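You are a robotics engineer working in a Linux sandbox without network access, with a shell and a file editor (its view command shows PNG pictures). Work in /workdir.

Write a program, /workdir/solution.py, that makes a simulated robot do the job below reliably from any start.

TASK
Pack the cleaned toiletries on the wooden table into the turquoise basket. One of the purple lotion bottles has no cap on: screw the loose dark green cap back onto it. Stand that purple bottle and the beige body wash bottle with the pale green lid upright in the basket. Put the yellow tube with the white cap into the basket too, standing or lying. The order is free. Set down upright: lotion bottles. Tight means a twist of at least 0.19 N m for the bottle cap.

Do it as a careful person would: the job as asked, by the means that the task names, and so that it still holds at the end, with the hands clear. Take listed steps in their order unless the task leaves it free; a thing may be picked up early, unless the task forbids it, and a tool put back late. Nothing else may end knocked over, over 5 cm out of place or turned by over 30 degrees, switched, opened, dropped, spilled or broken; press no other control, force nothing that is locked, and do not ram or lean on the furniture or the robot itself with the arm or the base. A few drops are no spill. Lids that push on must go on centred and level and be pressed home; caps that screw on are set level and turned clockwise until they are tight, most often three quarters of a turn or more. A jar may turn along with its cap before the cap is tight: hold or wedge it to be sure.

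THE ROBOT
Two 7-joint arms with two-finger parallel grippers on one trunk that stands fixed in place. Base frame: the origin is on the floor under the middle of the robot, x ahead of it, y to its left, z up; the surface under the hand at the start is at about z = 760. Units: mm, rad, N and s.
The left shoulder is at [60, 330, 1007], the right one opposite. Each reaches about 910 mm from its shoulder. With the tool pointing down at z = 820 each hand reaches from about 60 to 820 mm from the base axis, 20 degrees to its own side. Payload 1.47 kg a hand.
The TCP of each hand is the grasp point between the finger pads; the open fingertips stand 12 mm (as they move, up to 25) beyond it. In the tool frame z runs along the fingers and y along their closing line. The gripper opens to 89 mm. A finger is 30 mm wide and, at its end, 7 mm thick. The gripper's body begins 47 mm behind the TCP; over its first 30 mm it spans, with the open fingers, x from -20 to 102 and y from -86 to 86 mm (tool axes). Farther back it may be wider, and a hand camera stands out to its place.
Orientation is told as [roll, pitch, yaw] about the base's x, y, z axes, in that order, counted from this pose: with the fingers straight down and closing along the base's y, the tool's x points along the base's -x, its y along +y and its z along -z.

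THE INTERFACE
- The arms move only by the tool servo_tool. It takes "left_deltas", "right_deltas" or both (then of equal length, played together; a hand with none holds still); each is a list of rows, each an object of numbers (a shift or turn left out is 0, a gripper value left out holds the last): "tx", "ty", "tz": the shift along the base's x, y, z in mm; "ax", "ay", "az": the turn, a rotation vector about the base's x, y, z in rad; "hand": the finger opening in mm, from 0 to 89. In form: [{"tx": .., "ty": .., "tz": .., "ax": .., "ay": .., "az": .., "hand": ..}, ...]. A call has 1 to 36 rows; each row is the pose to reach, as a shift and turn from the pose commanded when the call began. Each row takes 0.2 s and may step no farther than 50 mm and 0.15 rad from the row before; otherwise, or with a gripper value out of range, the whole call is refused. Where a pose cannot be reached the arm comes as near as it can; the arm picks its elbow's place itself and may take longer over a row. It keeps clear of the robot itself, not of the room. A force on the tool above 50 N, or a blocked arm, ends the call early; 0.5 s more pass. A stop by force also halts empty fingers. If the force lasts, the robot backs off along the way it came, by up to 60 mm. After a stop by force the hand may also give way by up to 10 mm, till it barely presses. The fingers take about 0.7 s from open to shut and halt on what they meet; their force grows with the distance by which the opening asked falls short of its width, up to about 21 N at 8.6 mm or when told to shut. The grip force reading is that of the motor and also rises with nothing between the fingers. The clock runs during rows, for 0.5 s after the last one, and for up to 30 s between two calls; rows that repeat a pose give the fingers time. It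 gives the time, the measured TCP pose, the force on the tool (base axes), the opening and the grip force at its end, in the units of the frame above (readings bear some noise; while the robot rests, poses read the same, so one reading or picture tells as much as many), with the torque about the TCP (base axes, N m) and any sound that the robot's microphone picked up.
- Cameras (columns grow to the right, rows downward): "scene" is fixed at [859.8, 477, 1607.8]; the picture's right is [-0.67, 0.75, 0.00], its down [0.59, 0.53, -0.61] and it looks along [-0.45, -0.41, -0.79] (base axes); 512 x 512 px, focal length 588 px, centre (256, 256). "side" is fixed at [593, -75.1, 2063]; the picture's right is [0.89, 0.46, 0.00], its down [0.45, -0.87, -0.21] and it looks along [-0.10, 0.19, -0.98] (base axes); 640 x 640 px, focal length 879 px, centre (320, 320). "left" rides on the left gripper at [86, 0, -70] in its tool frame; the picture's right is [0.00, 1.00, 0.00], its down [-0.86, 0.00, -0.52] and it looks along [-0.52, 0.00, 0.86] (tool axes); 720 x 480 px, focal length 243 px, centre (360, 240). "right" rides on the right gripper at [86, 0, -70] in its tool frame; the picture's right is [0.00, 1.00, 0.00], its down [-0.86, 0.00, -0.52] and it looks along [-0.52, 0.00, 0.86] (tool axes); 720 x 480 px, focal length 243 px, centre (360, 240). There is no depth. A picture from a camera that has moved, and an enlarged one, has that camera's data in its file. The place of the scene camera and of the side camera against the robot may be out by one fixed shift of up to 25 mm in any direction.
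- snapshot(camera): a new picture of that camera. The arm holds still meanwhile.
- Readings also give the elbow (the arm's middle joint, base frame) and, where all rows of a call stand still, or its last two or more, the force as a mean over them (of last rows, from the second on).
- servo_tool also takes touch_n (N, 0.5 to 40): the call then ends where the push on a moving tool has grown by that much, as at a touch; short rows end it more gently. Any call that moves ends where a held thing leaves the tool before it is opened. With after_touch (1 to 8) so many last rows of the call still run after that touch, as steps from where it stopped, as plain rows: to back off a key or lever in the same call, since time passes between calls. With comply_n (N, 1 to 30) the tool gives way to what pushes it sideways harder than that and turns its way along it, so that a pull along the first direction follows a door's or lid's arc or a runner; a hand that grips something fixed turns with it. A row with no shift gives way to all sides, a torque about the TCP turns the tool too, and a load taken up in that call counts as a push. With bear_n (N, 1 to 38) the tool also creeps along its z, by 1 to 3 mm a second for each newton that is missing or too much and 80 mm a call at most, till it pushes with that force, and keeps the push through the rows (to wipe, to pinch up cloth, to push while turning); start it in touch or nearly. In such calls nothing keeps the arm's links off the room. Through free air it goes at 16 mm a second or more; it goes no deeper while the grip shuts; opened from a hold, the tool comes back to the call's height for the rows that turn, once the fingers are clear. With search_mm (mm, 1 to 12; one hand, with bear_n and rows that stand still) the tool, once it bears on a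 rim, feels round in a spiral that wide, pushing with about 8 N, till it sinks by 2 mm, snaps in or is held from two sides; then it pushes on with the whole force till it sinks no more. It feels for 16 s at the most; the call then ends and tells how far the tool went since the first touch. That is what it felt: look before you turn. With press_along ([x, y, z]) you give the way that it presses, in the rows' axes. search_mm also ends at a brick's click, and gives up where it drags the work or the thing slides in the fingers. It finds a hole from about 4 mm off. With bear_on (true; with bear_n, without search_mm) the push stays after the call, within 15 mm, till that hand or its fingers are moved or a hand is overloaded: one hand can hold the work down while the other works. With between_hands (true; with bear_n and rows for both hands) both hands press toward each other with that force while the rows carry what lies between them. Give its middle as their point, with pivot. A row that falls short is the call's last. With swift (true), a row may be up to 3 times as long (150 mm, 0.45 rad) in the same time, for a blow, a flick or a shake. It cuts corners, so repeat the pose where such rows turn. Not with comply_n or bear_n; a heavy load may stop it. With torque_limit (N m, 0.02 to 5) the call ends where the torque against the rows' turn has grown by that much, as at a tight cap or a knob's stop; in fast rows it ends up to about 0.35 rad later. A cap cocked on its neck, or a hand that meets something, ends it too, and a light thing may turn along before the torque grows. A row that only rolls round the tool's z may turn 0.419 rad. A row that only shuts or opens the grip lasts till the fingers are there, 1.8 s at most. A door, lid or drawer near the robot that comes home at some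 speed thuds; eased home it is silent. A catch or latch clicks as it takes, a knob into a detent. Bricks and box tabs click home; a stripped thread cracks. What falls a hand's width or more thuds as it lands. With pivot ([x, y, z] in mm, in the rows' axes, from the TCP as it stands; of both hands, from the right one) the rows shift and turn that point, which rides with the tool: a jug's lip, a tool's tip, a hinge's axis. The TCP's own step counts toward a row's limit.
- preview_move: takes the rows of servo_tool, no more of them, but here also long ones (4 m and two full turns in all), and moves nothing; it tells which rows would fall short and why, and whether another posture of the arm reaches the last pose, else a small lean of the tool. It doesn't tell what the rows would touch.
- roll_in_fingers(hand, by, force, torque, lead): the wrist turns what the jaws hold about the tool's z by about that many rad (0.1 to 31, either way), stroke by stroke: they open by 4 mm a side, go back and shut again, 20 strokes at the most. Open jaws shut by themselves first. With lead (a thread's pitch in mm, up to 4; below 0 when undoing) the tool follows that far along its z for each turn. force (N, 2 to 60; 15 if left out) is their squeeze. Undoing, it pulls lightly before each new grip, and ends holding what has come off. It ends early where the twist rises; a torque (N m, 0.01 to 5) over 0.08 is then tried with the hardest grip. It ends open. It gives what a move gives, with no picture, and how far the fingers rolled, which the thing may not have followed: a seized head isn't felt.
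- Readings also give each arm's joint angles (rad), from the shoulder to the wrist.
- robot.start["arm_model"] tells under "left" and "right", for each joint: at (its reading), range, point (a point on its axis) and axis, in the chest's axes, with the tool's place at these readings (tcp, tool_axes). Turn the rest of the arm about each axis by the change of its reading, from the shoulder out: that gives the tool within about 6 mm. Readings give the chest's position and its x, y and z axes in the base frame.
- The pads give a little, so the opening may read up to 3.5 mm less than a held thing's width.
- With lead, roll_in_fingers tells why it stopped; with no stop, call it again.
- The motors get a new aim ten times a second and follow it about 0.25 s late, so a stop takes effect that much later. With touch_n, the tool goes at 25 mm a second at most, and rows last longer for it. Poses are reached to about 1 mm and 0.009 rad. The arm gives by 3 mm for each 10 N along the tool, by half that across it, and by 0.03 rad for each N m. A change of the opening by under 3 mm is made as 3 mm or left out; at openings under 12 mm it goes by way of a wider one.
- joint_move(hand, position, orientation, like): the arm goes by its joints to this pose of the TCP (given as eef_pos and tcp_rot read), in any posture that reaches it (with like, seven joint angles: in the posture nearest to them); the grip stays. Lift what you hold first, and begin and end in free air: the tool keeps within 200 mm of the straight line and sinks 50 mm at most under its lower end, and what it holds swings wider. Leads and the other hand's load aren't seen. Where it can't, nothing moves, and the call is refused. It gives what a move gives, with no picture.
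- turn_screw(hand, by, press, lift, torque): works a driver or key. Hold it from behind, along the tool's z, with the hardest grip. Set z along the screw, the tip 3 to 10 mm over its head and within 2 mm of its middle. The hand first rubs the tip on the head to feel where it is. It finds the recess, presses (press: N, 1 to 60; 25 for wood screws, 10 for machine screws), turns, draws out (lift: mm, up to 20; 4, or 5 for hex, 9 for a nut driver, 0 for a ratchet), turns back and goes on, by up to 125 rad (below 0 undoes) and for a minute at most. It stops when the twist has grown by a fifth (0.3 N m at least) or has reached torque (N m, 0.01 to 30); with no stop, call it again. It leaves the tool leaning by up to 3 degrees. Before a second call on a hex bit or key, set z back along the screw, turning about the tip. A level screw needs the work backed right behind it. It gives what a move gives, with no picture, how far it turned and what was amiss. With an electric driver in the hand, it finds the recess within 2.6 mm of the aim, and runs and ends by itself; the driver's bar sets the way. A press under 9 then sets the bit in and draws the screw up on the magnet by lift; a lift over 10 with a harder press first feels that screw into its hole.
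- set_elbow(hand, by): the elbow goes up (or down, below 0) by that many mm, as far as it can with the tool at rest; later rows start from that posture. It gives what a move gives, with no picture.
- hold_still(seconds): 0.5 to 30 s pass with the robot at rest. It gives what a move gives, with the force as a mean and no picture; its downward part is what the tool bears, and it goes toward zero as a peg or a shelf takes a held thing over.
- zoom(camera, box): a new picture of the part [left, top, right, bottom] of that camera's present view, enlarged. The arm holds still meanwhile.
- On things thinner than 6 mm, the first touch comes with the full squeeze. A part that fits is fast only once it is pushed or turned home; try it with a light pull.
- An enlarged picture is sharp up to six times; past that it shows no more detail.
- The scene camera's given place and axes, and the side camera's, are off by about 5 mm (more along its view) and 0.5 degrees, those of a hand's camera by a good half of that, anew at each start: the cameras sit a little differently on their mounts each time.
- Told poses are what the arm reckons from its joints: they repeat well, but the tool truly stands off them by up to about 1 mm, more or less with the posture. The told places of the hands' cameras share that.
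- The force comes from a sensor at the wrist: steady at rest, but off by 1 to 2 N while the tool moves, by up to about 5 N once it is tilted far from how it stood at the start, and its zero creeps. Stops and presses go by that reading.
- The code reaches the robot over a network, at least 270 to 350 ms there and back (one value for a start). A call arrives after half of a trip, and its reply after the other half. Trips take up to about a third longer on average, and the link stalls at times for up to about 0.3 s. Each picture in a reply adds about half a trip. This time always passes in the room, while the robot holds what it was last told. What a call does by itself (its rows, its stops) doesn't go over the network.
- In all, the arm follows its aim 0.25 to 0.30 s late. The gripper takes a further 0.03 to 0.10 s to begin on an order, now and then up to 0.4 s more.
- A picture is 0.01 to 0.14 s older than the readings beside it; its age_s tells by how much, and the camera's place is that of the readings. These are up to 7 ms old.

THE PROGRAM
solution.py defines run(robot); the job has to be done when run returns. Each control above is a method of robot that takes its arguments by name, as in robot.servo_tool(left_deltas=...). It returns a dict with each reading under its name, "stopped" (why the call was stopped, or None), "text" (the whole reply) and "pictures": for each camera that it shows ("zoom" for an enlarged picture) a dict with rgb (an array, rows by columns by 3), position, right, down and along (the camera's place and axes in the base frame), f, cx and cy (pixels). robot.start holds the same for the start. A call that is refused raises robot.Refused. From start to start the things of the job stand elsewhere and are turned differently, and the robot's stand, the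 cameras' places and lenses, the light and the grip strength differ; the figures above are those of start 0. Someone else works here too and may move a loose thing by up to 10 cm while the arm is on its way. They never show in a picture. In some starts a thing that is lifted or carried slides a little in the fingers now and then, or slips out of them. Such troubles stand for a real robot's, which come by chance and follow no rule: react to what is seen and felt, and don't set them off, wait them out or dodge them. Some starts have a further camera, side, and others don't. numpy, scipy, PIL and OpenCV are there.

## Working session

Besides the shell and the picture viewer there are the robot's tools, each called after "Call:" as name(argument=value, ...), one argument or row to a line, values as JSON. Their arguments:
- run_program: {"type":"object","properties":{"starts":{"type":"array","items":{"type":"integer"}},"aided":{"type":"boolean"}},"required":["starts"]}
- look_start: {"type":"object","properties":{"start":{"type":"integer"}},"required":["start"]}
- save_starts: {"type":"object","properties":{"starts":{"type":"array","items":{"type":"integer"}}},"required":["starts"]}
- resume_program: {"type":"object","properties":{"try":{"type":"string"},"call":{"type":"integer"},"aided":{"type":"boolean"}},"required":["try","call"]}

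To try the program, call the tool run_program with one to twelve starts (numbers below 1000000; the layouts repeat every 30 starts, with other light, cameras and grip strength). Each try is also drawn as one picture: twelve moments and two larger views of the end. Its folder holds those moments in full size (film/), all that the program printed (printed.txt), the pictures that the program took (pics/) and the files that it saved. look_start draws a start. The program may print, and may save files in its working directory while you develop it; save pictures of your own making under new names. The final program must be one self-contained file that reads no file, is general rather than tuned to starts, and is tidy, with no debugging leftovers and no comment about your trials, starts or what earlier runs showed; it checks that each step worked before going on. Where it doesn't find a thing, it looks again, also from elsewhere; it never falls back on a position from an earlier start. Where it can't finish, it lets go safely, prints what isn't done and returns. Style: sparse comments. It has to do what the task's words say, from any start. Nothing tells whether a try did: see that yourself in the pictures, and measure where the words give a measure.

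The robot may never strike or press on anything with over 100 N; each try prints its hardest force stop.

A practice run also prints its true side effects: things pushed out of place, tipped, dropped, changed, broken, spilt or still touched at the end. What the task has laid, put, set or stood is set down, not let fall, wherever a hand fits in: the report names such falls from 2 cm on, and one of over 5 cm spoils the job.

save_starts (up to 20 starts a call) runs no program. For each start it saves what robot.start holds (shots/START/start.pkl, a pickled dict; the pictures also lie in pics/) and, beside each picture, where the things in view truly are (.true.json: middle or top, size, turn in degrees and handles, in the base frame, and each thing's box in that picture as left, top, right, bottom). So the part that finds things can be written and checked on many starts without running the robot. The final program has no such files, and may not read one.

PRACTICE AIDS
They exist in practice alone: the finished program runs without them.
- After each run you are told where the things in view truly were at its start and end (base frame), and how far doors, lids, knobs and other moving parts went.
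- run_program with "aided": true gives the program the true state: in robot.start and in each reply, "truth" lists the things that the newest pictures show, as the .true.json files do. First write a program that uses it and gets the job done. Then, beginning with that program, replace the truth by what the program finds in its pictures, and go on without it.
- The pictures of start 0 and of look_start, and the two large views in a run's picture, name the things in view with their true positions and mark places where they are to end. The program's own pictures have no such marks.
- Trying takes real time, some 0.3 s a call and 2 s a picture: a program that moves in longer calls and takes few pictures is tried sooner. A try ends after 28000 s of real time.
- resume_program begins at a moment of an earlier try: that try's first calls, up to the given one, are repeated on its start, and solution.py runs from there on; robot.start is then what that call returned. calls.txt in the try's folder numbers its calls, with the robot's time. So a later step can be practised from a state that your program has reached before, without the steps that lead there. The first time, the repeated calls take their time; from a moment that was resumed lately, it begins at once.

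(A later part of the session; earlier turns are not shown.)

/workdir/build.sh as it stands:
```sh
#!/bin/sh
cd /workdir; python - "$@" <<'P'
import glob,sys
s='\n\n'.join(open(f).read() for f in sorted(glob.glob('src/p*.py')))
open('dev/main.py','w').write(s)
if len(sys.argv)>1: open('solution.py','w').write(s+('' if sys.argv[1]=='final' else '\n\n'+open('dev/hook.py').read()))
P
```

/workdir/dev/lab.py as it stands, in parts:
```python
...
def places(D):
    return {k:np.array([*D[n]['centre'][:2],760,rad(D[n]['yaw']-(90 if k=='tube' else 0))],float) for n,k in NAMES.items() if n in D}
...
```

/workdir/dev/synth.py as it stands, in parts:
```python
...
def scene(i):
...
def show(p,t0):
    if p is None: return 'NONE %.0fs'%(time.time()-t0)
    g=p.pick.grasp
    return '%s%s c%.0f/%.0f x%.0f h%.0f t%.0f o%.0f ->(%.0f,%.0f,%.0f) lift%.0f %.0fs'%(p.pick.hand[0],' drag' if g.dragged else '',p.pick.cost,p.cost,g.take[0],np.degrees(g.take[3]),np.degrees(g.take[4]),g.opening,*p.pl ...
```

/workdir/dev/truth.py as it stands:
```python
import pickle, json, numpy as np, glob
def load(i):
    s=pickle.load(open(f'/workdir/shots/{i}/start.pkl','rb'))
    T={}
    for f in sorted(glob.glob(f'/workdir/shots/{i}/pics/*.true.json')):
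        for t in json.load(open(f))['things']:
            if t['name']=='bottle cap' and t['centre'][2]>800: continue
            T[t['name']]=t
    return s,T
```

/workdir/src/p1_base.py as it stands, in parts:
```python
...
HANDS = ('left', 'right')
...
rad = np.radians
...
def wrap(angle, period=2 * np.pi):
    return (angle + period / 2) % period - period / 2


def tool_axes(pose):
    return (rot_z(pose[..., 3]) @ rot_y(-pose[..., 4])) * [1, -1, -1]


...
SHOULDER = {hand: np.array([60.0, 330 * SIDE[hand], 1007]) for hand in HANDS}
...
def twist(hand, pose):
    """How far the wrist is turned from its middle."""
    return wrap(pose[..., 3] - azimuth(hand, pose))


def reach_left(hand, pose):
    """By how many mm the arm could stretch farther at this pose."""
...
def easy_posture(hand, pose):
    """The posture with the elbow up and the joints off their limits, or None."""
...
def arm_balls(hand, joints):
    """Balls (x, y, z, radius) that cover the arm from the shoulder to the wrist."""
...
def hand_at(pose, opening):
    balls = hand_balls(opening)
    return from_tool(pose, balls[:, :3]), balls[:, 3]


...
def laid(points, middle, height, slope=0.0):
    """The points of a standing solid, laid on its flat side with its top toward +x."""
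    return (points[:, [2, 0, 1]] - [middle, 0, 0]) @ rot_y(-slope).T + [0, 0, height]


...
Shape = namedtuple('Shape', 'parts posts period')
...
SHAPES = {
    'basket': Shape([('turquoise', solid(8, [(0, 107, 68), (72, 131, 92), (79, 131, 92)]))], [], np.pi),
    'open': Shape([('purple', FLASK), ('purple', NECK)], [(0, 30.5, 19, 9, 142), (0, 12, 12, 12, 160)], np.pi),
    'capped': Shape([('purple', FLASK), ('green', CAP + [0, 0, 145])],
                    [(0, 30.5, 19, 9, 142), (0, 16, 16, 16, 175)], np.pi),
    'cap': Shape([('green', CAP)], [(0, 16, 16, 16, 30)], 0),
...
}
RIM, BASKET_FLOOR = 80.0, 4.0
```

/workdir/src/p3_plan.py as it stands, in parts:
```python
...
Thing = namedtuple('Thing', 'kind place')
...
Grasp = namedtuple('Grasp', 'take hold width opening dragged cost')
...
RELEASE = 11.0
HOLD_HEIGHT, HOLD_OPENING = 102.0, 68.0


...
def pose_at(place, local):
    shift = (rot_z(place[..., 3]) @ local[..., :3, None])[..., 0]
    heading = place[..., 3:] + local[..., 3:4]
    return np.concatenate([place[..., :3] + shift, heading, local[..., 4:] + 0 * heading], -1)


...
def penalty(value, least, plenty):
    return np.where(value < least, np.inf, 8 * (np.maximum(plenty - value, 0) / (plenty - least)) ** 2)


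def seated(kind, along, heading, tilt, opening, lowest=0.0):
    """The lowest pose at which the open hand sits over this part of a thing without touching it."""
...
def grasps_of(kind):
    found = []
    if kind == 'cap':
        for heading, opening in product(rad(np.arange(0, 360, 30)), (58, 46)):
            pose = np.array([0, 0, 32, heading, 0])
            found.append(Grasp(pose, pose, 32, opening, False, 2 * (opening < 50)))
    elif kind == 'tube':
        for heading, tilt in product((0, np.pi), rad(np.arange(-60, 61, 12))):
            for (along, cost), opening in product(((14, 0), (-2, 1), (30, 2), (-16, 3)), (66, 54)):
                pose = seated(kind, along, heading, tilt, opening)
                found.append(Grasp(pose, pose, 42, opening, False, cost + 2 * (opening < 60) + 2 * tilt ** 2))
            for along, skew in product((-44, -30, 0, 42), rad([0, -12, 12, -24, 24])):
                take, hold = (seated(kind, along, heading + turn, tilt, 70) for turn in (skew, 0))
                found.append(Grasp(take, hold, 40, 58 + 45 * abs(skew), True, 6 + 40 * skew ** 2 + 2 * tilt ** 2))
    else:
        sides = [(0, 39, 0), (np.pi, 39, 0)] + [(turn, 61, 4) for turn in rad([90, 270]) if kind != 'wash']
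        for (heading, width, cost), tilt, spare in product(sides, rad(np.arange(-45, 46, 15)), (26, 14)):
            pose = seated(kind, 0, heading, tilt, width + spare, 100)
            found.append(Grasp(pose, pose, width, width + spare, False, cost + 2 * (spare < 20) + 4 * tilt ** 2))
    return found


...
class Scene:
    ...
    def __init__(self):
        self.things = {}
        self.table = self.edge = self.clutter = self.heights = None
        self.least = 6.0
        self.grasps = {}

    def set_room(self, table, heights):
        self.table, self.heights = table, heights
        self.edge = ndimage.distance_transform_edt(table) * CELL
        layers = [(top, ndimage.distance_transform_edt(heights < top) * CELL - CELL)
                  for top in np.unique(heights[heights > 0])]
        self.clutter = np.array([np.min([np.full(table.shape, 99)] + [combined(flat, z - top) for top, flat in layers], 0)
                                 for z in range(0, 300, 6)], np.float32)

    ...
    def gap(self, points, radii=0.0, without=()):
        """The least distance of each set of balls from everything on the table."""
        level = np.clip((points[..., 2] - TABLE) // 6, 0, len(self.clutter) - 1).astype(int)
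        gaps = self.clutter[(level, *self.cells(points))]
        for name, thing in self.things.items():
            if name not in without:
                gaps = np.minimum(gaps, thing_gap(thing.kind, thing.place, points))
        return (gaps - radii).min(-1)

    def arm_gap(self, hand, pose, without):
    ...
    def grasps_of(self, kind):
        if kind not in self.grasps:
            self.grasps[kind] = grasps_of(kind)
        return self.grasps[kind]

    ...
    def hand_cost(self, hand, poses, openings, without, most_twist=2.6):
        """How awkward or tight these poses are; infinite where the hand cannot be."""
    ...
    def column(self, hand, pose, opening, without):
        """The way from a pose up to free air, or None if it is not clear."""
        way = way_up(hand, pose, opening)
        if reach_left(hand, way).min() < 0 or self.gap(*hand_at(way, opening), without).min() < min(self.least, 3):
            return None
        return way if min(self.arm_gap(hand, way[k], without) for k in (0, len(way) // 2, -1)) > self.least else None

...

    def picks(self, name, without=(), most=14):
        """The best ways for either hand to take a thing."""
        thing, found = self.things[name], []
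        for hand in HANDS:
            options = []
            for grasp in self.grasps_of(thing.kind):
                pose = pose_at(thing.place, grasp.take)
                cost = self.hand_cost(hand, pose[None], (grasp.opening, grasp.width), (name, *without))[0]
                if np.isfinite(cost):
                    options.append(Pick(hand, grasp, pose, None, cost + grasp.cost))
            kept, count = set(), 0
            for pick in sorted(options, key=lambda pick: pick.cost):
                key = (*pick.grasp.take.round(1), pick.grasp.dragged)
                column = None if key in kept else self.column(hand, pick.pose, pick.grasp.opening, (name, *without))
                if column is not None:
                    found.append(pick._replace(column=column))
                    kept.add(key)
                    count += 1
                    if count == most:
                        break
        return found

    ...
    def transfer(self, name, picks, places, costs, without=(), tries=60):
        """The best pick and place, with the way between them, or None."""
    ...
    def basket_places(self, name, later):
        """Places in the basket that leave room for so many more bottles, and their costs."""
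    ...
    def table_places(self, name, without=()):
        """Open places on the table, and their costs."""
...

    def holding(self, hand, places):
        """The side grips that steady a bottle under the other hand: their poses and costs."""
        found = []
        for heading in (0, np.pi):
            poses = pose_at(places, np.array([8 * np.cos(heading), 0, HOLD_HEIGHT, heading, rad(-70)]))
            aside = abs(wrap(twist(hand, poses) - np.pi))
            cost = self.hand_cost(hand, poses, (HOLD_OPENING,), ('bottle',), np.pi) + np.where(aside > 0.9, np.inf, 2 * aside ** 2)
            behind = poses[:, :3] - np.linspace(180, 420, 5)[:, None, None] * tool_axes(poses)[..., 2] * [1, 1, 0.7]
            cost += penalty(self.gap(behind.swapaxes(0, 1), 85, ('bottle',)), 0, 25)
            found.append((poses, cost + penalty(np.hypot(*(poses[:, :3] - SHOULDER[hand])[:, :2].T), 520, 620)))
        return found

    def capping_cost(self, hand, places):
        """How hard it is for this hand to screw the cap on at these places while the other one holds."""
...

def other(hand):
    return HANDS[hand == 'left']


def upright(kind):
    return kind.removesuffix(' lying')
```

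```bash
cd /workdir && sed -i 's/np.full(table.shape, 99)/np.full(table.shape, 300)/' src/p3_plan.py && ./build.sh dev && cd dev && cat > t2.py <<'E'
from synth import *
for i in range(30):
    sc=scene(i); t0=time.time()
    del sc.things['wash'],sc.things['tube']
    pl,c=sc.table_places('bottle')
    cc=sc.capping_cost('right',pl); here=sc.capping_cost('right',sc.things['bottle'].place[None])[0]
    p=sc.transfer('bottle',sc.picks('bottle'),pl,c+2*cc)
    cp=sc.picks('cap')
    print(i,sc.things['bottle'].place[:2].round(),'here %.1f best %.1f n%d'%(here,cc.min(),np.isfinite(cc).sum()),show(p,t0),'cap',len(cp),'%.1f'%min([q.cost for q in cp if q.hand=='right'],default=99))
E
python t2.py
```

```text
0 [654.   1.] here inf best 2.9 n271 l c0/10 x-2 h0 t15 o65 ->(480,-210,-38) lift58 0s cap 20 0.1
1 [619. -48.] here 4.5 best 2.9 n302 r c0/8 x0 h0 t0 o65 ->(630,-180,-2) lift16 0s cap 18 0.1
2 [ 738. -123.] here inf best 2.9 n325 r c0/8 x2 h180 t15 o65 ->(660,-240,176) lift16 0s cap 20 0.0
3 [665.  17.] here inf best 2.9 n280 r c0/10 x-2 h0 t15 o65 ->(630,-180,106) lift16 0s cap 20 0.0
4 [762.   5.] here inf best 2.9 n418 r c1/11 x-4 h0 t30 o65 ->(600,-60,102) lift16 0s cap 20 0.0
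5 [588.  34.] here 7.1 best 2.9 n439 l c0/7 x0 h180 t0 o65 ->(570,-30,173) lift16 1s cap 20 0.0
6 [ 571. -206.] here 3.1 best 2.9 n318 r c0/6 x0 h0 t0 o65 ->(570,-210,-29) lift16 0s cap 18 0.0
7 [680. 136.] here inf best 2.9 n279 l c0/12 x2 h180 t15 o65 ->(480,-210,164) lift58 0s cap 20 0.0
8 [710. 147.] here inf best 3.0 n273 l c0/12 x2 h180 t15 o65 ->(480,-210,158) lift58 0s cap 20 0.0
9 [ 722. -231.] here inf best 2.9 n287 r c0/8 x0 h180 t0 o65 ->(630,-270,174) lift16 0s cap 18 0.0
10 [621.   0.] here inf best 2.9 n329 r c0/8 x0 h180 t0 o65 ->(570,-30,-63) lift16 1s cap 20 0.0
11 [710. -53.] here inf best 2.9 n233 r c1/10 x-2 h0 t15 o65 ->(660,-210,-7) lift16 0s cap 18 0.1
12 [ 724. -116.] here inf best 2.9 n324 r c0/10 x2 h180 t15 o65 ->(600,-60,-56) lift16 0s cap 10 0.0
13 [ 857. -168.] here inf best 2.9 n279 r c7/17 x0 h270 t45 o87 ->(630,-270,155) lift16 0s cap 20 0.0
14 [ 736. -222.] here inf best 2.9 n401 r c0/8 x2 h180 t15 o65 ->(660,-240,159) lift16 0s cap 20 0.0
15 [ 642. -163.] here inf best 2.9 n318 r c0/9 x0 h180 t0 o65 ->(630,-240,-74) lift16 0s cap 16 0.7
16 [ 713. -148.] here inf best 2.9 n408 r c1/9 x-2 h0 t15 o65 ->(600,-90,-18) lift16 0s cap 20 0.0
17 [ 694. -279.] here inf best 2.9 n404 r c1/8 x0 h0 t0 o65 ->(660,-270,-68) lift16 0s cap 20 0.0
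18 [762. -71.] here inf best 2.9 n343 r c5/14 x0 h270 t15 o87 ->(570,-30,123) lift16 0s cap 20 0.0
19 [683. -45.] here inf best 2.9 n273 l c0/8 x-2 h0 t15 o65 ->(570,-30,-7) lift16 0s cap 20 0.0
20 [ 695. -152.] here inf best 2.9 n373 r c1/8 x0 h0 t0 o65 ->(600,-90,-14) lift16 0s cap 20 0.0
21 [804. -78.] here inf best 2.9 n277 r c2/12 x-4 h0 t30 o65 ->(630,-180,97) lift16 0s cap 20 0.0
22 [718.   7.] here inf best 2.9 n452 r c1/10 x-2 h0 t15 o65 ->(570,-30,126) lift16 0s cap 20 0.0
23 [ 832. -206.] here inf best 2.9 n283 r c2/10 x-4 h0 t30 o65 ->(630,-270,-25) lift16 0s cap 20 0.0
24 [ 600. -201.] here inf best 2.9 n316 r c0/8 x0 h180 t0 o65 ->(600,-180,-84) lift16 0s cap 20 0.0
25 [ 796. -120.] here inf best 2.9 n456 r c3/11 x-6 h0 t45 o65 ->(630,-150,-14) lift16 0s cap 20 0.0
26 [ 652. -150.] here inf best 2.9 n153 r c0/7 x0 h180 t0 o65 ->(630,-150,170) lift16 0s cap 20 0.0
27 [ 710. -249.] here inf best 3.0 n284 r c0/9 x0 h180 t0 o65 ->(600,-270,-178) lift16 0s cap 20 0.0
28 [555.  23.] here 5.0 best 2.9 n390 l c0/7 x0 h0 t0 o65 ->(570,-30,-2) lift16 0s cap 20 0.0
29 [722. -22.] here inf best 2.9 n386 r c0/8 x-2 h0 t15 o65 ->(600,-60,3) lift16 0s cap 20 0.0
```

Call:
run_program(
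  starts=[0,1,2,3],
  aided=true,
)

```text
start 0: the program ran to its end; ended at 730 s after 303 calls; force stops 0; side effects: none; picture: runs/008_start0/film.png
truly, at the start (base frame, mm): slim lotion bottle middle [654.0, 1.0, 840.0], turned -61.0 degrees; basket top [606.0, 342.0, 764.0], turned -73.0 degrees; body wash bottle middle [530.0, 90.0, 821.0], turned -55.0 degrees; sun lotion tube middle [652.0, 154.0, 774.0], turned 154.0 degrees; plastic basket middle [606.0, 342.0, 800.0], turned -73.0 degrees; body wash bottle lid middle [530.0, 90.0, 889.0], turned to -0.0 degrees (shut 0.0, open 150.0); bottle cap middle [540.0, -100.0, 775.0], turned -90.0 degrees
truly, at the end (base frame, mm): slim lotion bottle middle [560.0, 389.0, 843.0], turned 90.0 degrees; basket top [606.0, 343.0, 764.0], turned -73.0 degrees; body wash bottle middle [651.0, 293.0, 824.0], turned -83.0 degrees; sun lotion tube middle [609.0, 352.0, 777.0], turned 167.0 degrees; plastic basket middle [606.0, 343.0, 800.0], turned -73.0 degrees; bottle cap middle [560.0, 389.0, 923.0], turned 29.0 degrees; body wash bottle lid middle [651.0, 293.0, 892.0], turned to -0.0 degrees (shut 0.0, open 150.0); wipes pack flap middle [577.0, -353.0, 797.0], turned to -0.0 degrees (shut 0.0, open 176.0); wet wipe middle [578.0, -358.0, 783.0], its own corners [[658.0, -292.0, 783.0], [480.0, -322.0, 783.0], [487.0, -359.0, 784.0], [664.0, -329.0, 784.0]], 66% lying open; wipes pack middle [577.0, -353.0, 778.0], turned -170.0 degrees
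truly, parts that move: body wash bottle lid turns from 0 (shut) to 150 (open) degrees: -0 at the start, -0 to -0 on the way, -0 at the end; wipes pack flap turns from 0 (shut) to 176 (open) degrees: -0 at the start, -0 to -0 on the way, -0 at the end; shampoo bottle lid turns from 0 (shut) to 150 (open) degrees: -0 at the start, -0 to -0 on the way, -0 at the end
Looking again: found no way to pack the tube
Looking again: found no way to pack the bottle
Looking again: found no way to pack the bottle
Looking again: found no way to pack the bottle
Looking again: found no way to pack the bottle
Looking again: found no way to pack the tube
Looking again: found no way to pack the bottle
Looking again: found no way to pack the bottle
Not done: bottle

start 1: the program ran to its end; ended at 696 s after 280 calls; force stops 0; side effects: none; picture: runs/008_start1/film.png
truly, at the start (base frame, mm): slim lotion bottle middle [619.0, -48.0, 840.0], turned -2.0 degrees; basket top [659.0, 327.0, 764.0], turned -137.0 degrees; body wash bottle middle [422.0, -117.0, 821.0], turned 86.0 degrees; sun lotion tube middle [815.0, -231.0, 774.0], turned 29.0 degrees; plastic basket middle [659.0, 327.0, 800.0], turned -137.0 degrees; body wash bottle lid middle [422.0, -117.0, 889.0], turned to -0.0 degrees (shut 0.0, open 150.0); bottle cap middle [490.0, -100.0, 775.0], turned -90.0 degrees; wipes pack flap middle [527.0, -353.0, 797.0], turned to -0.0 degrees (shut 0.0, open 176.0); wet wipe middle [528.0, -358.0, 783.0], its own corners [[608.0, -292.0, 783.0], [430.0, -322.0, 783.0], [437.0, -359.0, 784.0], [614.0, -329.0, 784.0]], 66% lying open; wipes pack middle [527.0, -353.0, 778.0], turned -170.0 degrees
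truly, at the end (base frame, mm): slim lotion bottle middle [680.0, 389.0, 843.0], turned 27.0 degrees; basket top [659.0, 327.0, 764.0], turned -137.0 degrees; body wash bottle middle [632.0, 263.0, 824.0], turned -156.0 degrees; sun lotion tube middle [658.0, 325.0, 777.0], turned 103.0 degrees; plastic basket middle [659.0, 327.0, 800.0], turned -137.0 degrees; wipes pack flap middle [527.0, -353.0, 797.0], turned to -0.0 degrees (shut 0.0, open 176.0); wet wipe middle [528.0, -358.0, 783.0], its own corners [[608.0, -292.0, 783.0], [430.0, -322.0, 783.0], [437.0, -359.0, 784.0], [614.0, -329.0, 784.0]], 66% lying open; bottle cap middle [680.0, 389.0, 923.0], turned -57.0 degrees; body wash bottle lid middle [632.0, 263.0, 892.0], turned to -0.0 degrees (shut 0.0, open 150.0); wipes pack middle [527.0, -353.0, 778.0], turned -170.0 degrees
truly, parts that move: body wash bottle lid turns from 0 (shut) to 150 (open) degrees: -0 at the start, -0 to -0 on the way, -0 at the end; wipes pack flap turns from 0 (shut) to 176 (open) degrees: -0 at the start, -0 to -0 on the way, -0 at the end; shampoo bottle lid turns from 0 (shut) to 150 (open) degrees: -0 at the start, -0 to -0 on the way, -0 at the end
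Looking again: found no way to pack the bottle
Looking again: found no way to pack the bottle
Looking again: found no way to pack the bottle
Looking again: found no way to pack the bottle
Looking again: found no way to pack the bottle
Looking again: found no way to pack the bottle
Not done: bottle

start 2: the program ran to its end; ended at 594 s after 253 calls; force stops 0; side effects: none; picture: runs/008_start2/film.png
truly, at the start (base frame, mm): slim lotion bottle middle [738.0, -123.0, 840.0], turned 176.0 degrees; basket top [811.0, 278.0, 764.0], turned 110.0 degrees; body wash bottle middle [443.0, 170.0, 821.0], turned -53.0 degrees; sun lotion tube middle [750.0, -287.0, 774.0], turned -22.0 degrees; plastic basket middle [811.0, 278.0, 800.0], turned 110.0 degrees; body wash bottle lid middle [443.0, 170.0, 889.0], turned to -0.0 degrees (shut 0.0, open 150.0); bottle cap middle [540.0, -150.0, 775.0], turned -90.0 degrees
truly, at the end (base frame, mm): slim lotion bottle middle [802.0, 209.0, 843.0], turned -71.0 degrees; basket top [811.0, 278.0, 764.0], turned 110.0 degrees; body wash bottle middle [802.0, 348.0, 824.0], turned -13.0 degrees; sun lotion tube middle [802.0, 282.0, 777.0], turned 68.0 degrees; plastic basket middle [811.0, 278.0, 800.0], turned 110.0 degrees; body wash bottle lid middle [802.0, 348.0, 892.0], turned to -0.0 degrees (shut 0.0, open 150.0); tube cap middle [859.0, 258.0, 783.0], turned 68.0 degrees; bottle cap middle [1001.0, -12.0, 924.0], turned -87.0 degrees; face wash tube middle [1004.0, 72.0, 833.0], turned -82.0 degrees; wide lotion bottle middle [1001.0, -12.0, 842.0], turned -87.0 degrees; bottle cap middle [420.0, -330.0, 775.0], turned -96.0 degrees; tube cap middle [1004.0, 72.0, 771.0], turned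 -82.0 degrees; shampoo bottle lid middle [1003.0, -116.0, 915.0], turned to -0.0 degrees (shut 0.0, open 150.0); wipes pack flap middle [577.0, -403.0, 797.0], turned to -0.0 degrees (shut 0.0, open 176.0); sponge middle [700.0, 520.0, 776.0]; wet wipe middle [578.0, -408.0, 783.0], its own corners [[658.0, -342.0, 783.0], [480.0, -372.0, 783.0], [487.0, -409.0, 784.0], [664.0, -379.0, 784.0]], 66% lying open
truly, parts that move: body wash bottle lid turns from 0 (shut) to 150 (open) degrees: -0 at the start, -0 to -0 on the way, -0 at the end; wipes pack flap turns from 0 (shut) to 176 (open) degrees: -0 at the start, -0 to -0 on the way, -0 at the end; shampoo bottle lid turns from 0 (shut) to 150 (open) degrees: -0 at the start, -0 to -0 on the way, -0 at the end; soap pump slides from 0 (shut) to 13 (open) mm: -0 at the start, -0 to -0 on the way, -0 at the end; spray bottle trigger turns from 0 (shut) to 20 (open) degrees: -0 at the start, -0 to -0 on the way, -0 at the end
Looking again: the left hand did not get round the bottle
Looking again: found no way to take the cap
Looking again: found no way to take the cap
Looking again: found no way to take the cap
Looking again: found no way to take the cap
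Looking again: found no way to pack the tube
Looking again: found no way to take the cap
Not done: cap

start 3: the program ran to its end; ended at 534 s after 214 calls; force stops 0; side effects: none; picture: runs/008_start3/film.png
truly, at the start (base frame, mm): slim lotion bottle middle [665.0, 17.0, 840.0], turned 39.0 degrees; basket top [761.0, 240.0, 764.0], turned -117.0 degrees; body wash bottle middle [441.0, -5.0, 821.0], turned 151.0 degrees; sun lotion tube middle [757.0, -51.0, 774.0], turned -7.0 degrees; plastic basket middle [761.0, 240.0, 800.0], turned -117.0 degrees; body wash bottle lid middle [441.0, -5.0, 889.0], turned to -0.0 degrees (shut 0.0, open 150.0); bottle cap middle [540.0, -100.0, 775.0], turned -90.0 degrees; wipes pack flap middle [577.0, -353.0, 797.0], turned to -0.0 degrees (shut 0.0, open 176.0)
truly, at the end (base frame, mm): slim lotion bottle middle [760.0, 174.0, 843.0], turned -118.0 degrees; basket top [761.0, 240.0, 764.0], turned -117.0 degrees; body wash bottle middle [779.0, 305.0, 824.0], turned -179.0 degrees; sun lotion tube middle [755.0, 235.0, 777.0], turned -73.0 degrees; plastic basket middle [761.0, 240.0, 800.0], turned -117.0 degrees; wipes pack flap middle [577.0, -353.0, 797.0], turned to -0.0 degrees (shut 0.0, open 176.0); wet wipe middle [578.0, -358.0, 783.0], its own corners [[658.0, -292.0, 783.0], [480.0, -322.0, 783.0], [487.0, -359.0, 784.0], [664.0, -329.0, 784.0]], 66% lying open; wipes pack middle [577.0, -354.0, 778.0], turned -170.0 degrees
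truly, parts that move: body wash bottle lid turns from 0 (shut) to 150 (open) degrees: -0 at the start, -0 to -0 on the way, -0 at the end; wipes pack flap turns from 0 (shut) to 176 (open) degrees: -0 at the start, -0 to -0 on the way, -0 at the end; shampoo bottle lid turns from 0 (shut) to 150 (open) degrees: -0 at the start, -0 to -0 on the way, -0 at the end; soap pump slides from 0 (shut) to 13 (open) mm: -0 at the start, -0 to -0 on the way, -0 at the end
Looking again: found no way to pack the bottle
Looking again: found no way to pack the bottle
Looking again: found no way to pack the bottle
Looking again: found no way to pack the bottle
Looking again: found no way to pack the bottle
Looking again: found no way to pack the bottle
Not done: bottle
```

```bash
cd /workdir && cat > dev/sh.sh <<'E'
#!/bin/sh
# compact view of a log
sed -e 's/ *\["\(left\|right\) joints allow[^]]*\]"\]//' -e 's/stopped in row [0-9]* (\(left\|right\) hand): the force on the tool changed by.*/TOUCH/' -e 's/ M \[[^]]*\]//' -e 's/ off \[\[.*//' runs/$1/log.txt | cut -c1-${2:-190}
E
chmod +x dev/sh.sh; dev/sh.sh 008_start0 | grep -v " joint " | awk '/transfer bottle/{f=1} f' | head -90
```

```text
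  > transfer bottle l c0/10 x2 z121 h180 t15 o65 ->(480,-210,143) lift58 [0.3s]
47 106s servo l  (651.4 292.1 1047.9 -88 -0) o65.2 F [-0.1, 0.2, 0.3]
  > observe #49  open(654 -1 119) e(0.0 -2.2 -0) [0.1s]
50 112s servo l  (652.9 1.3 976.1 -61 15) o65.2 F [0.0, 0.2, 0.2]
  > observe #51  open(654 -1 119) e(0.0 -2.2 -0) [0.1s]
52 117s servo l {'touch_n': 4} (652.9 0.2 880.7 -61 15) o65.2 F [0.1, 0.3, 0.4]
  > observe #53  open(653 -0 119) e(-1.0 -1.2 -0) [0.1s]
54 120s servo l  (653.4 0.1 881.4 -61 15) o36.9 F [-0.1, 0.7, 2.1]
55 121s servo l  (653.1 0.1 896.0 -61 15) o36.9 F [0.1, 0.2, -0.7]
      T bottle 654 1 854 -61 0
56 126s servo l  (478.4 -208.4 897.1 -37 15) o36.9 F [0.3, 0.0, -0.5]
      T bottle 480 -208 855 -37 0
  > observe #57  basket(607 341 107) e(0.9 -1.7 -0) [0.1s]
58 127s servo l {'touch_n': 4} (478.4 -209.3 887.5 -37 15) o36.9 F [0.4, 0.2, -0.6]
      T bottle 480 -208 846 -37 0
59 130s servo l {'touch_n': 2.5} (478.2 -209.1 881.5 -37 15) o36.9 F [0.3, 0.0, 0.9] TOUCH
      T bottle 480 -208 840 -37 0
60 131s servo l  (478.2 -209.1 881.5 -37 15) o48.8 F [0.3, 0.3, 0.6]
61 135s servo l  (478.4 -207.9 1049.8 -37 15) o48.8 F [0.3, 0.3, 0.3]
  > observe #62  open(480 -211 144) e(0.5 -3.0 1) [0.1s]
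64 140s servo r  (330.2 -399.5 1130.2 35 55) o58.0 F [0.0, 0.6, -0.1]
  > observe #66  cap(540 -102 0) e(-0.2 -1.8 -0) [0.1s]
67 147s servo r  (539.8 -100.4 849.5 30 0) o58.0 F [-0.5, -0.1, 0.2]
  > observe #68  cap(542 -101 0) e(2.3 -0.8 -0) [0.1s]
69 151s servo r {'touch_n': 4} (542.1 -100.7 792.4 30 0) o58.0 F [-0.5, -0.3, -0.2]
  > observe #70  cap(544 -98 0) e(4.3 2.2 -0) [0.1s]
71 153s servo r  (542.6 -100.6 792.7 30 -0) o32.0 F [-0.4, -0.3, -0.3]
72 154s servo r  (542.3 -100.6 807.4 30 -0) o32.0 F [-1.1, -0.2, -0.2]
      T cap 541 -101 790 -90 1
73 160s servo r  (429.4 -330.4 1007.3 30 0) o32.0 F [-0.5, 0.0, -0.2]
      T cap 428 -331 989 -90 0
74 162s servo l  (330.0 399.7 1130.1 -35 55) o67.7 F [1.2, 0.5, 0.4]
  > observe #76  open(480 -211 144) e(0.5 -3.0 1) [0.0s]
77 169s servo l  (472.9 -206.6 979.4 144 -70) o67.7 F [1.1, 0.4, 0.8]
  > observe #78  open(480 -211 144) e(0.5 -3.0 1) [0.0s]
79 175s servo l {'touch_n': 4} (473.6 -206.3 862.6 144 -70) o67.7 F [1.1, 0.4, 0.6]
  > observe #80  open(480 -211 144) e(0.5 -3.0 1) [0.1s]
81 177s servo l  (473.5 -206.2 862.5 144 -70) o36.9 F [1.0, 0.4, 0.6]
82 180s servo r  (479.9 -210.4 1007.2 21 0) o32.0 F [-0.3, -0.3, -0.3]
      T cap 478 -211 989 -99 1
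  > observe #83   [0.0s]
84 183s servo r {'touch_n': 4} (479.0 -211.5 964.1 20 -0) o32.0 F [0.1, -0.2, 0.3]
      T cap 477 -212 946 -100 1
85 186s servo r {'touch_n': 2.5} (479.8 -210.8 953.4 20 -0) o32.0 F [-0.7, -0.7, 0.3] TOUCH
      T cap 478 -211 935 -100 0
86 191s servo r {'bear_n': 8} (481.0 -208.1 940.4 20 -1) o32.0 F [0.0, -0.4, 0.5] stopped in row 5 (right hand): it sank and bears again, or is held from two sides; the commanded pose is now
      T cap 479 -209 923 -100 0
87 227s roll_ r {'by': 7.0} (479.7 -208.4 938.4 23 -0) o48.0 F [-0.3, -0.5, 0.1] the twist at the wrist rose to the torque asked for ['fingers rolled: 5.969', 'strokes: 5']
      T cap 479 -209 920 -99 0
88 228s servo r  (478.9 -208.8 1048.3 24 -0) o48.0 F [-0.4, -0.2, -0.2]
89 230s servo l  (473.4 -206.0 862.4 144 -70) o68.0 F [1.1, 0.3, 0.6]
91 236s servo l  (473.6 -205.7 1107.5 144 -70) o68.0 F [1.4, 0.7, 0.5]
  > transfer bottle l c0/4 x2 z136 h180 t15 o65 ->(561,390,-88) lift104 [0.1s]
92 237s servo l  (473.6 -205.8 1107.2 144 -70) o65.2 F [1.2, 0.6, 0.7]
  > observe #94  capped(478 -210 144) e(-0.8 -1.4 1) [0.1s]
95 242s servo l  (476.0 -210.0 989.7 -36 15) o65.2 F [0.3, 0.2, 0.8]
  > observe #96  capped(480 -211 144) e(0.7 -2.4 1) [0.1s]
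97 247s servo l {'touch_n': 4} (478.5 -209.5 895.8 -36 15) o65.2 F [0.5, 0.2, 0.6]
  > observe #98  capped(478 -210 144) e(-0.8 -1.4 1) [0.1s]
99 250s servo l  (478.5 -209.6 896.1 -36 15) o36.9 F [0.4, 0.2, 0.8]
100 251s servo l  (477.8 -210.4 911.5 -36 15) o36.9 F [0.4, 0.1, -0.6]
      T bottle 479 -209 856 -38 0
      T cap 479 -209 935 -99 0
101 257s servo l  (537.9 220.5 999.6 53 15) o36.9 F [0.3, 0.1, -0.6]
      T bottle 538 222 944 51 0
      T cap 538 222 1024 -10 0
102 260s servo l  (560.7 387.4 957.5 92 15) o36.9 F [0.5, 0.2, -0.8]
      T bottle 560 389 902 90 0
      T cap 560 388 982 29 0
  > observe #103  basket(605 343 107) e(-0.6 -0.2 -0) [0.1s]
104 264s servo l {'touch_n': 4} (561.3 387.8 907.2 92 15) o36.9 F [0.2, 0.0, -0.7]
      T bottle 561 389 852 90 0
      T cap 561 389 931 29 0
105 266s servo l {'touch_n': 2.5} (560.7 388.3 898.7 92 15) o36.9 F [0.3, -0.2, 0.6] TOUCH
      T bottle 560 389 843 90 0
      T cap 560 390 923 29 0
106 268s servo l  (560.7 388.3 898.7 92 15) o48.4 F [0.2, -0.1, 0.6]
107 271s servo l  (561.0 388.3 1049.9 92 15) o48.4 F [0.2, 0.1, 0.5]
  > observe #108  capped(561 387 -87) e(0.9 -2.4 3) [0.1s]
110 278s servo l  (330.3 399.7 1129.5 -35 55) o88.4 F [1.3, 0.4, 0.6]
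111 280s servo r  (330.3 -400.1 1130.1 35 55) o88.4 F [-0.2, -0.1, 0.1]
  > survey basket(607 341 107) e(1.2 -2.4 -0) capped(1002 37 94) e(441.8 -351.8 4) wash(652 287 102) e(1.0 -5.7 5) tube(850 802 55) e(241.0 450.0 -22)
  > transfer tube none (0 picks 259 places) [0.0s]
  > transfer tube none (0 picks 583 places) [0.0s]
!!! TROUBLE found no way to pack the tube
  > survey basket(607 340 107) e(1.3 -2.8 -0) capped(1002 37 94) e(441.6 -351.8 4) wash(651 290 101) e(0.0 -3.4 4) tube(607 347 77) e(-1.7 -5.0 0)
!!! TROUBLE found no way to pack the bottle
  > survey basket(608 340 107) e(1.6 -2.6 -0) capped(1002 37 92) e(442.2 -352.1 2) wash(650 289 98) e(-0.9 -3.7 1) tube(608 348 77) e(-1.4 -3.7 0)
!!! TROUBLE found no way to pack the bottle
  > survey basket(607 340 107) e(1.0 -3.0 -0) capped(1002 37 93) e(441.6 -351.8 3) wash(650 290 99) e(-0.7 -3.4 2) tube(608 347 76) e(-0.9 -4.9 -1)
```

```bash
cd /workdir && dev/sh.sh 008_start2 170 | grep -v " joint \|observe #[0-9]* *\[" | sed -n '1,22p;68,112p'; for s in 1 3; do dev/sh.sh 008_start$s 170 | grep "survey\|transfer\|roll_\|TROUBLE\|bear_n" | head -11; done
```

```text
      T bottle 738 -123 840 176 0
      T wash 443 170 821 -53 0
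      T tube 750 -287 774 -22 85
      T basket 811 278 800 110 0
      T cap 540 -150 775 -90 0
  > survey basket(811 276 111) e(-0.2 -1.6 1) open(737 -122 177) e(-0.6 1.4 1) wash(443 169 123) e(0.2 -0.8 -4) tube(749 -287 -112) e(-0.9 0.2 0) cap(539 -149 0) e(-1.2 0
  > transfer tube none (14 picks 726 places) [0.0s]
  > transfer tube r c1/12 x14 z28 h180 t0 o66 ->(630,-60,-89) lift170 [0.3s]
15 39s servo r  (329.9 -400.1 1129.9 35 55) o66.1 F [0.3, 0.7, 0.7]
  > observe #17  tube(752 -288 -114) e(1.6 -1.3 -2) [0.1s]
18 45s servo r  (745.4 -301.9 857.9 66 0) o66.1 F [-0.1, -0.1, 0.5]
  > observe #19  tube(751 -287 -114) e(1.1 -0.3 -2) [0.1s]
20 50s servo r {'touch_n': 4} (745.3 -300.1 787.4 66 -0) o66.1 F [-0.1, -0.4, 0.2]
  > observe #21  tube(751 -287 -114) e(0.6 0.2 -2) [0.1s]
22 52s servo r  (745.5 -300.1 787.8 66 -0) o42.2 F [0.1, 0.2, 0.3]
23 54s servo r  (745.6 -299.4 832.4 66 -0) o42.2 F [0.0, 0.2, -0.8]
      T tube 751 -286 818 -22 85
24 59s servo r  (629.6 -74.4 887.5 91 -0) o41.0 F [0.2, 0.0, -0.8]
      T tube 630 -60 873 3 85
  > observe #25  basket(811 276 111) e(-0.2 -1.6 1) [0.0s]
26 64s servo r {'touch_n': 4} (630.7 -74.1 794.7 91 -0) o41.0 F [0.1, 0.1, -0.3]
      T tube 630 -60 780 3 85
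62 144s servo l  (800.4 347.4 878.5 -9 15) o50.2 F [-0.2, 0.0, -0.3]
63 148s servo l  (766.3 347.2 1050.3 -9 15) o50.2 F [-0.1, 0.0, -0.4]
  > observe #64 MOVED basket(810 281 111) e(-0.7 2.9 1) open(737 -122 177) e(-0.6 1.4 1) wash(799 347 161) e(-3.1 -0.5 -6) tube(803 280 -24) e(0.6 -2.1 -2) cap(539 -149 0
  > transfer bottle r c0/9 x2 z121 h180 t15 o65 ->(630,-240,177) lift16 [0.2s]
66 154s servo r  (329.9 -399.9 1129.9 35 55) o65.4 F [0.4, 0.8, 0.6]
  > observe #68  open(737 -124 177) e(-1.1 -0.6 1) [0.1s]
69 159s servo r  (734.5 -124.2 976.4 -2 15) o65.4 F [0.1, 0.2, 0.4]
  > observe #70  open(737 -124 177) e(-1.1 -0.6 1) [0.1s]
71 164s servo r {'touch_n': 4} (734.9 -123.8 879.7 -2 15) o65.4 F [0.2, 0.3, 0.2]
  > observe #72  open(737 -124 177) e(-1.1 -0.6 1) [0.1s]
73 166s servo r  (734.9 -123.7 880.3 -2 15) o36.9 F [0.1, 0.3, 0.3]
74 168s servo r  (735.1 -123.4 897.1 -2 15) o36.9 F [0.3, 0.2, -1.1]
      T bottle 738 -123 857 176 0
75 170s servo r  (627.4 -240.7 897.1 -4 15) o36.9 F [0.2, 0.2, -1.0]
      T bottle 631 -241 857 175 0
  > observe #76  basket(810 281 111) e(-0.7 2.9 1) [0.0s]
77 172s servo r {'touch_n': 4} (628.3 -239.4 887.5 -3 15) o36.9 F [-0.1, 0.3, -1.1]
      T bottle 631 -240 847 175 0
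78 174s servo r {'touch_n': 2.5} (628.1 -239.5 880.6 -3 15) o36.9 F [0.4, 0.3, 0.3] TOUCH
      T bottle 631 -239 840 175 0
79 176s servo r  (628.1 -239.5 880.6 -4 15) o48.3 F [0.2, 0.4, 0.4]
80 180s servo r  (627.7 -239.7 1051.1 -3 15) o48.3 F [0.1, 0.0, 0.1]
  > observe #81  open(630 -239 175) e(-1.0 0.0 -0) [0.1s]
82 182s servo r  (627.8 -239.8 1050.5 -3 15) o57.8 F [0.0, 0.0, 0.0]
  > observe #84  cap(540 -152 0) e(-0.2 -2.2 -0) [0.1s]
85 187s servo r  (539.9 -152.4 850.1 30 0) o57.8 F [0.2, 0.1, 0.0]
  > observe #86  cap(542 -150 0) e(1.8 -0.2 -0) [0.1s]
87 191s servo r {'touch_n': 4} (541.5 -150.8 791.0 30 -0) o57.8 F [0.0, 0.1, 0.5]
  > observe #88  cap(543 -148 0) e(3.3 1.8 -0) [0.1s]
89 193s servo r  (541.8 -150.6 791.6 30 0) o31.9 F [-0.1, 0.1, 0.4]
90 195s servo r  (541.5 -150.7 806.6 30 0) o31.9 F [-0.1, 0.4, 0.1]
      T cap 540 -151 790 -90 0
91 200s servo r  (430.3 -330.0 1006.7 30 0) o31.9 F [-0.2, 0.3, 0.3]
      T cap 429 -331 990 -90 1
92 202s servo l  (330.0 400.2 1130.3 -35 55) o68.0 F [-0.2, -0.1, -1.0]
  > observe #94  open(630 -239 175) e(-1.0 0.0 -0) [0.0s]
95 208s servo l  (619.1 -243.2 985.0 173 -69) o68.0 F [-0.2, -2.5, 2.4]
      T cap 430 -330 991 -90 1
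  > observe #96  open(630 -239 175) e(-1.0 0.0 -0) [0.0s]
!!! TROUBLE the left hand did not get round the bottle
  > transfer cap none (1 picks 0 places) [0.0s]
97 212s servo r {'touch_n': 3} (430.9 -330.2 962.0 30 0) o31.9 F [-0.1, -1.0, -0.5] TOUCH
      T cap 430 -331 946 -90 0
98 213s servo r  (430.9 -330.2 962.3 30 0) o47.9 F [0.1, -0.2, 0.1]  ["right joints allow a turn about the tool's z of: [3.665, -0.349]", 'heard: thud']
      T cap 420 -330 776 -98 1
  > survey basket(658 326 42) e(-1.0 -1.4 -1) open(619 -48 174) e(0.1 0.0 -4) wash(424 -118 85) e(1.9 -1.2 -1) tube(815 -231 -61) e(-0.2 -0.3 0) cap(489 -100 0) e(-0.9 0.
  > transfer tube none (9 picks 922 places) [0.0s]
  > transfer tube r c8/17 x8 z30 h0 t48 o66 ->(720,60,-16) lift86 [0.2s]
  > transfer tube l c0/4 x12 z30 h0 t12 o66 ->(658,326,12) lift104 [0.1s]
  > transfer wash l c0/5 x0 z107 h180 t0 o65 ->(633,264,-152) lift104 [0.1s]
87 219s servo r {'bear_n': 8} (623.7 -44.0 939.9 59 -0) o32.1 F [-6.2, -1.5, 7.5]  ["right joints allow a turn about the tool's z of: [4.014, -2.618]", 'the right tool we
88 245s roll_ r {'by': 7.0} (619.7 -47.6 937.2 -58 1) o48.1 F [-0.3, -0.1, -0.2] the twist at the wrist rose to the torque asked for ['fingers rolled: 5.952', 'strokes: 4
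  > transfer bottle l c0/2 x2 z136 h180 t15 o65 ->(682,389,-152) lift174 [0.0s]
  > survey basket(660 326 43) e(0.8 -1.1 -0) capped(953 39 94) e(272.9 -350.2 67) wash(630 263 29) e(-1.9 -0.4 5) tube(657 327 13) e(-0.8 1.8 0)
!!! TROUBLE found no way to pack the bottle
  > survey basket(660 325 43) e(0.8 -1.5 -0) capped(954 39 96) e(273.6 -350.2 69) wash(630 262 29) e(-1.6 -0.7 5) tube(659 326 13) e(0.8 1.3 -0)
  > survey basket(764 238 62) e(2.7 -1.6 -1) open(666 19 -138) e(1.4 1.7 3) wash(442 -6 146) e(1.2 -1.3 -5) tube(758 -51 83) e(0.8 -0.4 0) cap(541 -99 0) e(1.2 0.6 -0)
  > transfer tube none (14 picks 837 places) [0.0s]
  > transfer tube r c2/11 x8 z30 h0 t48 o66 ->(540,-180,-7) lift16 [0.2s]
  > transfer tube l c0/5 x12 z30 h0 t12 o66 ->(756,236,17) lift186 [0.1s]
  > transfer wash l c0/2 x2 z111 h180 t15 o65 ->(778,305,-178) lift104 [0.1s]
  > transfer bottle r c0/11 x2 z121 h180 t15 o65 ->(630,-180,-71) lift16 [0.3s]
105 244s servo r {'bear_n': 8} (631.1 -182.6 939.8 19 0) o31.9 F [-0.4, 2.9, 7.3]  ["right joints allow a turn about the tool's z of: [3.316, -3.142]", 'the right tool we
106 280s roll_ r {'by': 7.0} (630.8 -181.4 937.5 20 -1) o48.0 F [0.2, -0.4, 0.0] the twist at the wrist rose to the torque asked for ['fingers rolled: 6.161', 'strokes: 5
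  > transfer bottle l c3/7 x-6 z111 h0 t45 o65 ->(761,173,62) lift104 [0.0s]
  > survey basket(764 238 62) e(2.7 -2.2 -1) capped(1006 38 96) e(246.0 -136.2 34) wash(780 302 -0) e(1.5 -3.3 -1) tube(757 236 19) e(2.2 1.2 2)
!!! TROUBLE found no way to pack the bottle
```

```bash
cd /workdir && python - <<'E'
import re
def sub(f,a,b):
    s=open(f).read(); assert s.count(a)==1,(f,a,s.count(a)); open(f,'w').write(s.replace(a,b))
P1,P3,P4='src/p1_base.py','src/p3_plan.py','src/p4_act.py'
sub(P1,"""RIM, BASKET_FLOOR""","""AXIS_LYING = 19.0
for stood, middle, half in (('open', 80, 31), ('capped', 88, 31), ('wash', 72, 38)):
    SHAPES[stood + ' lying'] = Shape([(colour, laid(points, middle, AXIS_LYING)) for colour, points in SHAPES[stood].parts],
                                     [(0, middle, half, 12, 40)], 2 * np.pi)
RIM, BASKET_FLOOR""")
sub(P3,"""    elif kind == 'tube':
""","""    elif kind != upright(kind):
        _, middle, half = SHAPES[kind].posts[0][:3]
        for (heading, sense), tilt, along in product(((0, 1), (np.pi, -1)), rad([-15, 0, 15, 30, 45, 60]), (0, 20, 40)):
            take = seated(kind, along, heading, -sense * tilt, 89)
            hold = np.array([AXIS_LYING - take[2], 0, middle + take[0], heading, sense * (np.pi / 2 - tilt)])
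            cost = 6 * (tilt - 0.7) ** 2 + abs(along - 20) / 20
            found.append(Grasp(take, hold, 2 * half - 2, min(2 * half + 20, 89), False, cost))
    elif kind == 'tube':
""")
sub(P3,"""        self.least = 6.0
        self.grasps = {}
""","""        self.least = 6.0
        self.busy_arm = np.zeros((0, 4))
        self.grasps = {}
""")
sub(P3,"""        return (gaps - radii).min(-1)
""","""        for ball in self.busy_arm:
            gaps = np.minimum(gaps, np.linalg.norm(points - ball[:3], axis=-1) - ball[3])
        return (gaps - radii).min(-1)
""")
sub(P3,"""        for hand in HANDS:
            options = []
            for grasp in self.grasps_of(thing.kind):""","""        for hand in hands:
            options = []
            for grasp in self.grasps_of(thing.kind):""")
sub(P3,"def picks(self, name, without=(), most=14):","def picks(self, name, without=(), hands=HANDS, most=14):")
s=open(P3).read()
a=s.index("    def holding(self, hand, places):"); b=s.index("def other(hand):")
s=s[:a]+'''    def holding(self, places, without=()):
        """The side grips that steady a bottle and leave the cap free for the other hand: their poses and costs."""
        found, without = [], ('bottle', *without)
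        for heading in (0, np.pi):
            poses = pose_at(places, np.array([8 * np.cos(heading), 0, HOLD_HEIGHT, heading, rad(-70)]))
            aside = abs(wrap(twist(HOLDER, poses) - np.pi))
            cost = self.hand_cost(HOLDER, poses, (HOLD_OPENING,), without, np.pi) + np.where(aside > 0.9, np.inf, 2 * aside ** 2)
            axis = poses[:, None, :3] - np.arange(0, 421, 60)[:, None] * tool_axes(poses)[:, None, :, 2] * [1, 1, 0.7]
            cost += penalty(self.gap(axis[:, 3:], 85, without), 0, 25)
            cost += penalty(np.hypot(*(poses[:, :3] - SHOULDER[HOLDER])[:, :2].T), 520, 620)
            if 'cap' in self.things and 'cap' not in without:
                cost += penalty(np.hypot(*(axis - self.things['cap'].place[:3])[..., :2].T).min(0), 125, 180)
            found.append((poses, cost))
        return found

    def capping_cost(self, places, without=()):
        """How hard it is to hold the bottle at these places and to screw its cap on."""
        above = pose_at(places, np.array([0, 0, 250, 0, 0]))
        sweep = self.gap(above[:, None, :3], 100, ('bottle', 'cap', *without))
        holding = np.min([cost for _, cost in self.holding(places, without)], 0)
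        return holding + penalty(reach_left(CAPPER, above), 12, 70) + penalty(sweep, 0, 20) + penalty(places[:, 1], -230, -100)


'''+s[b:]
s=s.replace("HOLD_HEIGHT, HOLD_OPENING = 102.0, 68.0\n","HOLDER, CAPPER = HANDS\nHOLD_HEIGHT, HOLD_OPENING = 102.0, 68.0\n")
open(P3,'w').write(s)
E
./build.sh && cd dev && cat > t2.py <<'E'
from synth import *
for i in range(30):
    sc=scene(i); t0=time.time()
    del sc.things['tube'],sc.things['wash']
    pl,c=sc.basket_places('bottle',1); sc.things['wash']=Thing('wash',pl[c.argmin()])
    pl,c=sc.table_places('bottle')
    cc=sc.capping_cost(pl); here=sc.capping_cost(sc.things['bottle'].place[None])[0]
    p=sc.transfer('bottle',sc.picks('bottle'),pl,c+2*cc)
    out=''
    if p:
        sc.things['bottle']=Thing('open',p.place)
        poses,cost=min(sc.holding(p.place[None]),key=lambda o:o[1][0]); col=sc.column('left',poses[0],68,('bottle',))
        q=easy_posture('left',poses[0]); sc.busy_arm=np.r_[arm_balls('left',q),np.column_stack(hand_at(poses[0],37))]
        cp=sc.picks('cap',hands=['right']); pk=sc.transfer('cap',cp,np.r_[p.place[:2],760+175,0][None]+np.c_[np.zeros((12,3)),np.arange(12)*np.pi/6],np.zeros(12),('bottle',))
        out='col %s cap %d %.1f %s'%(col is not None,len(cp),min([q.cost for q in cp],default=99),show(pk,t0))
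    print(i,'best %.1f n%d'%(cc.min(),np.isfinite(cc).sum()),show(p,t0)[:60].split('->')[-1],out.split(' x0')[0],out.split('lift')[-1][:8])
E
python t2.py
```

```text
0 best 8.5 n60 (540,60,-61) lift16 2s col True cap 10 0.0 r c0/0 191 2s
1 best 7.0 n78 (570,30,133) lift16 2s col True cap 9 0.0 r c0/0 191 2s
2 best 4.6 n120 (570,0,288) lift16 1s col True cap 10 0.0 r c0/0 191 1s
3 best 8.7 n64 (540,60,106) lift16 2s col True cap 10 0.0 r c0/0 191 2s
4 best 3.0 n191 (570,-30,102) lift16 1s col True cap 10 0.0 r c0/0 191 1s
5 best 3.0 n171 (570,-30,173) lift16 2s col True cap 9 0.0 r c0/0 191 2s
6 best 6.7 n84 (570,30,106) lift16 2s col True cap 10 0.0 r c0/0 191 2s
7 best 8.5 n64 (540,60,164) lift16 1s col True cap 10 0.0 r c0/0 191 1s
8 best 8.6 n62 (570,60,135) lift16 2s col True cap 10 0.0 r c0/0 191 2s
9 best 4.7 n102 (570,0,286) lift16 1s col True cap 9 0.0 r c0/0 191 1s
10 best 4.6 n115 (570,0,-63) lift16 2s col False cap 10 0.0 r c0/0 191 2s
11 best 8.5 n64 (540,60,-7) lift16 2s col True cap 10 0.0 r c0/0 191 2s
12 best 3.0 n139 (570,-30,-56) lift16 2s col True cap 10 0.0 r c0/0 191 2s
13 best 4.6 n98 (570,0,110) lift16 2s col True cap 9 0.0 r c0/0 191 2s
14 best 3.5 n120 (570,0,159) lift16 2s col True cap 9 0.0 r c0/0 191 2s
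15 best 4.7 n110 (570,0,-51) lift16 2s col True cap 10 0.0 r c0/0 191 2s
16 best 2.9 n181 (570,-30,-18) lift16 1s col True cap 10 0.0 r c0/0 191 1s
17 best 3.0 n177 (570,-30,-68) lift16 2s col True cap 10 0.0 r c0/0 191 2s
18 best 4.6 n130 (570,0,123) lift16 1s col True cap 10 0.0 r c0/0 191 1s
19 best 5.4 n78 (570,0,-29) lift16 2s col True cap 10 0.0 r c0/0 191 2s
20 best 3.0 n152 (570,-30,-14) lift16 2s col True cap 10 0.0 r c0/0 191 2s
21 best 8.5 n61 (540,60,120) lift16 2s col True cap 10 0.0 r c0/0 191 2s
22 best 2.9 n181 (570,-30,126) lift16 2s col True cap 10 0.0 r c0/0 191 2s
23 best 4.6 n100 (570,0,110) lift16 2s col True cap 9 0.0 r c0/0 191 2s
24 best 6.9 n78 (660,-150,-84) lift16 2s col True cap 8 0.1 r c0/0 191 2s
25 best 3.0 n175 (570,-30,-14) lift16 2s col True cap 9 0.0 r c0/0 191 2s
26 best 11.8 n5 (690,-150,282) lift16 2s col True cap 10 0.0 r c0/1 191 2s
27 best 4.6 n97 (570,0,-66) lift58 2s col True cap 9 0.0 r c0/0 191 2s
28 best 3.5 n117 (570,0,-24) lift16 2s col True cap 9 0.0 r c0/0 191 2s
29 best 3.1 n165 (570,-30,3) lift16 2s col True cap 8 0.0 r c0/0 191 2s
```

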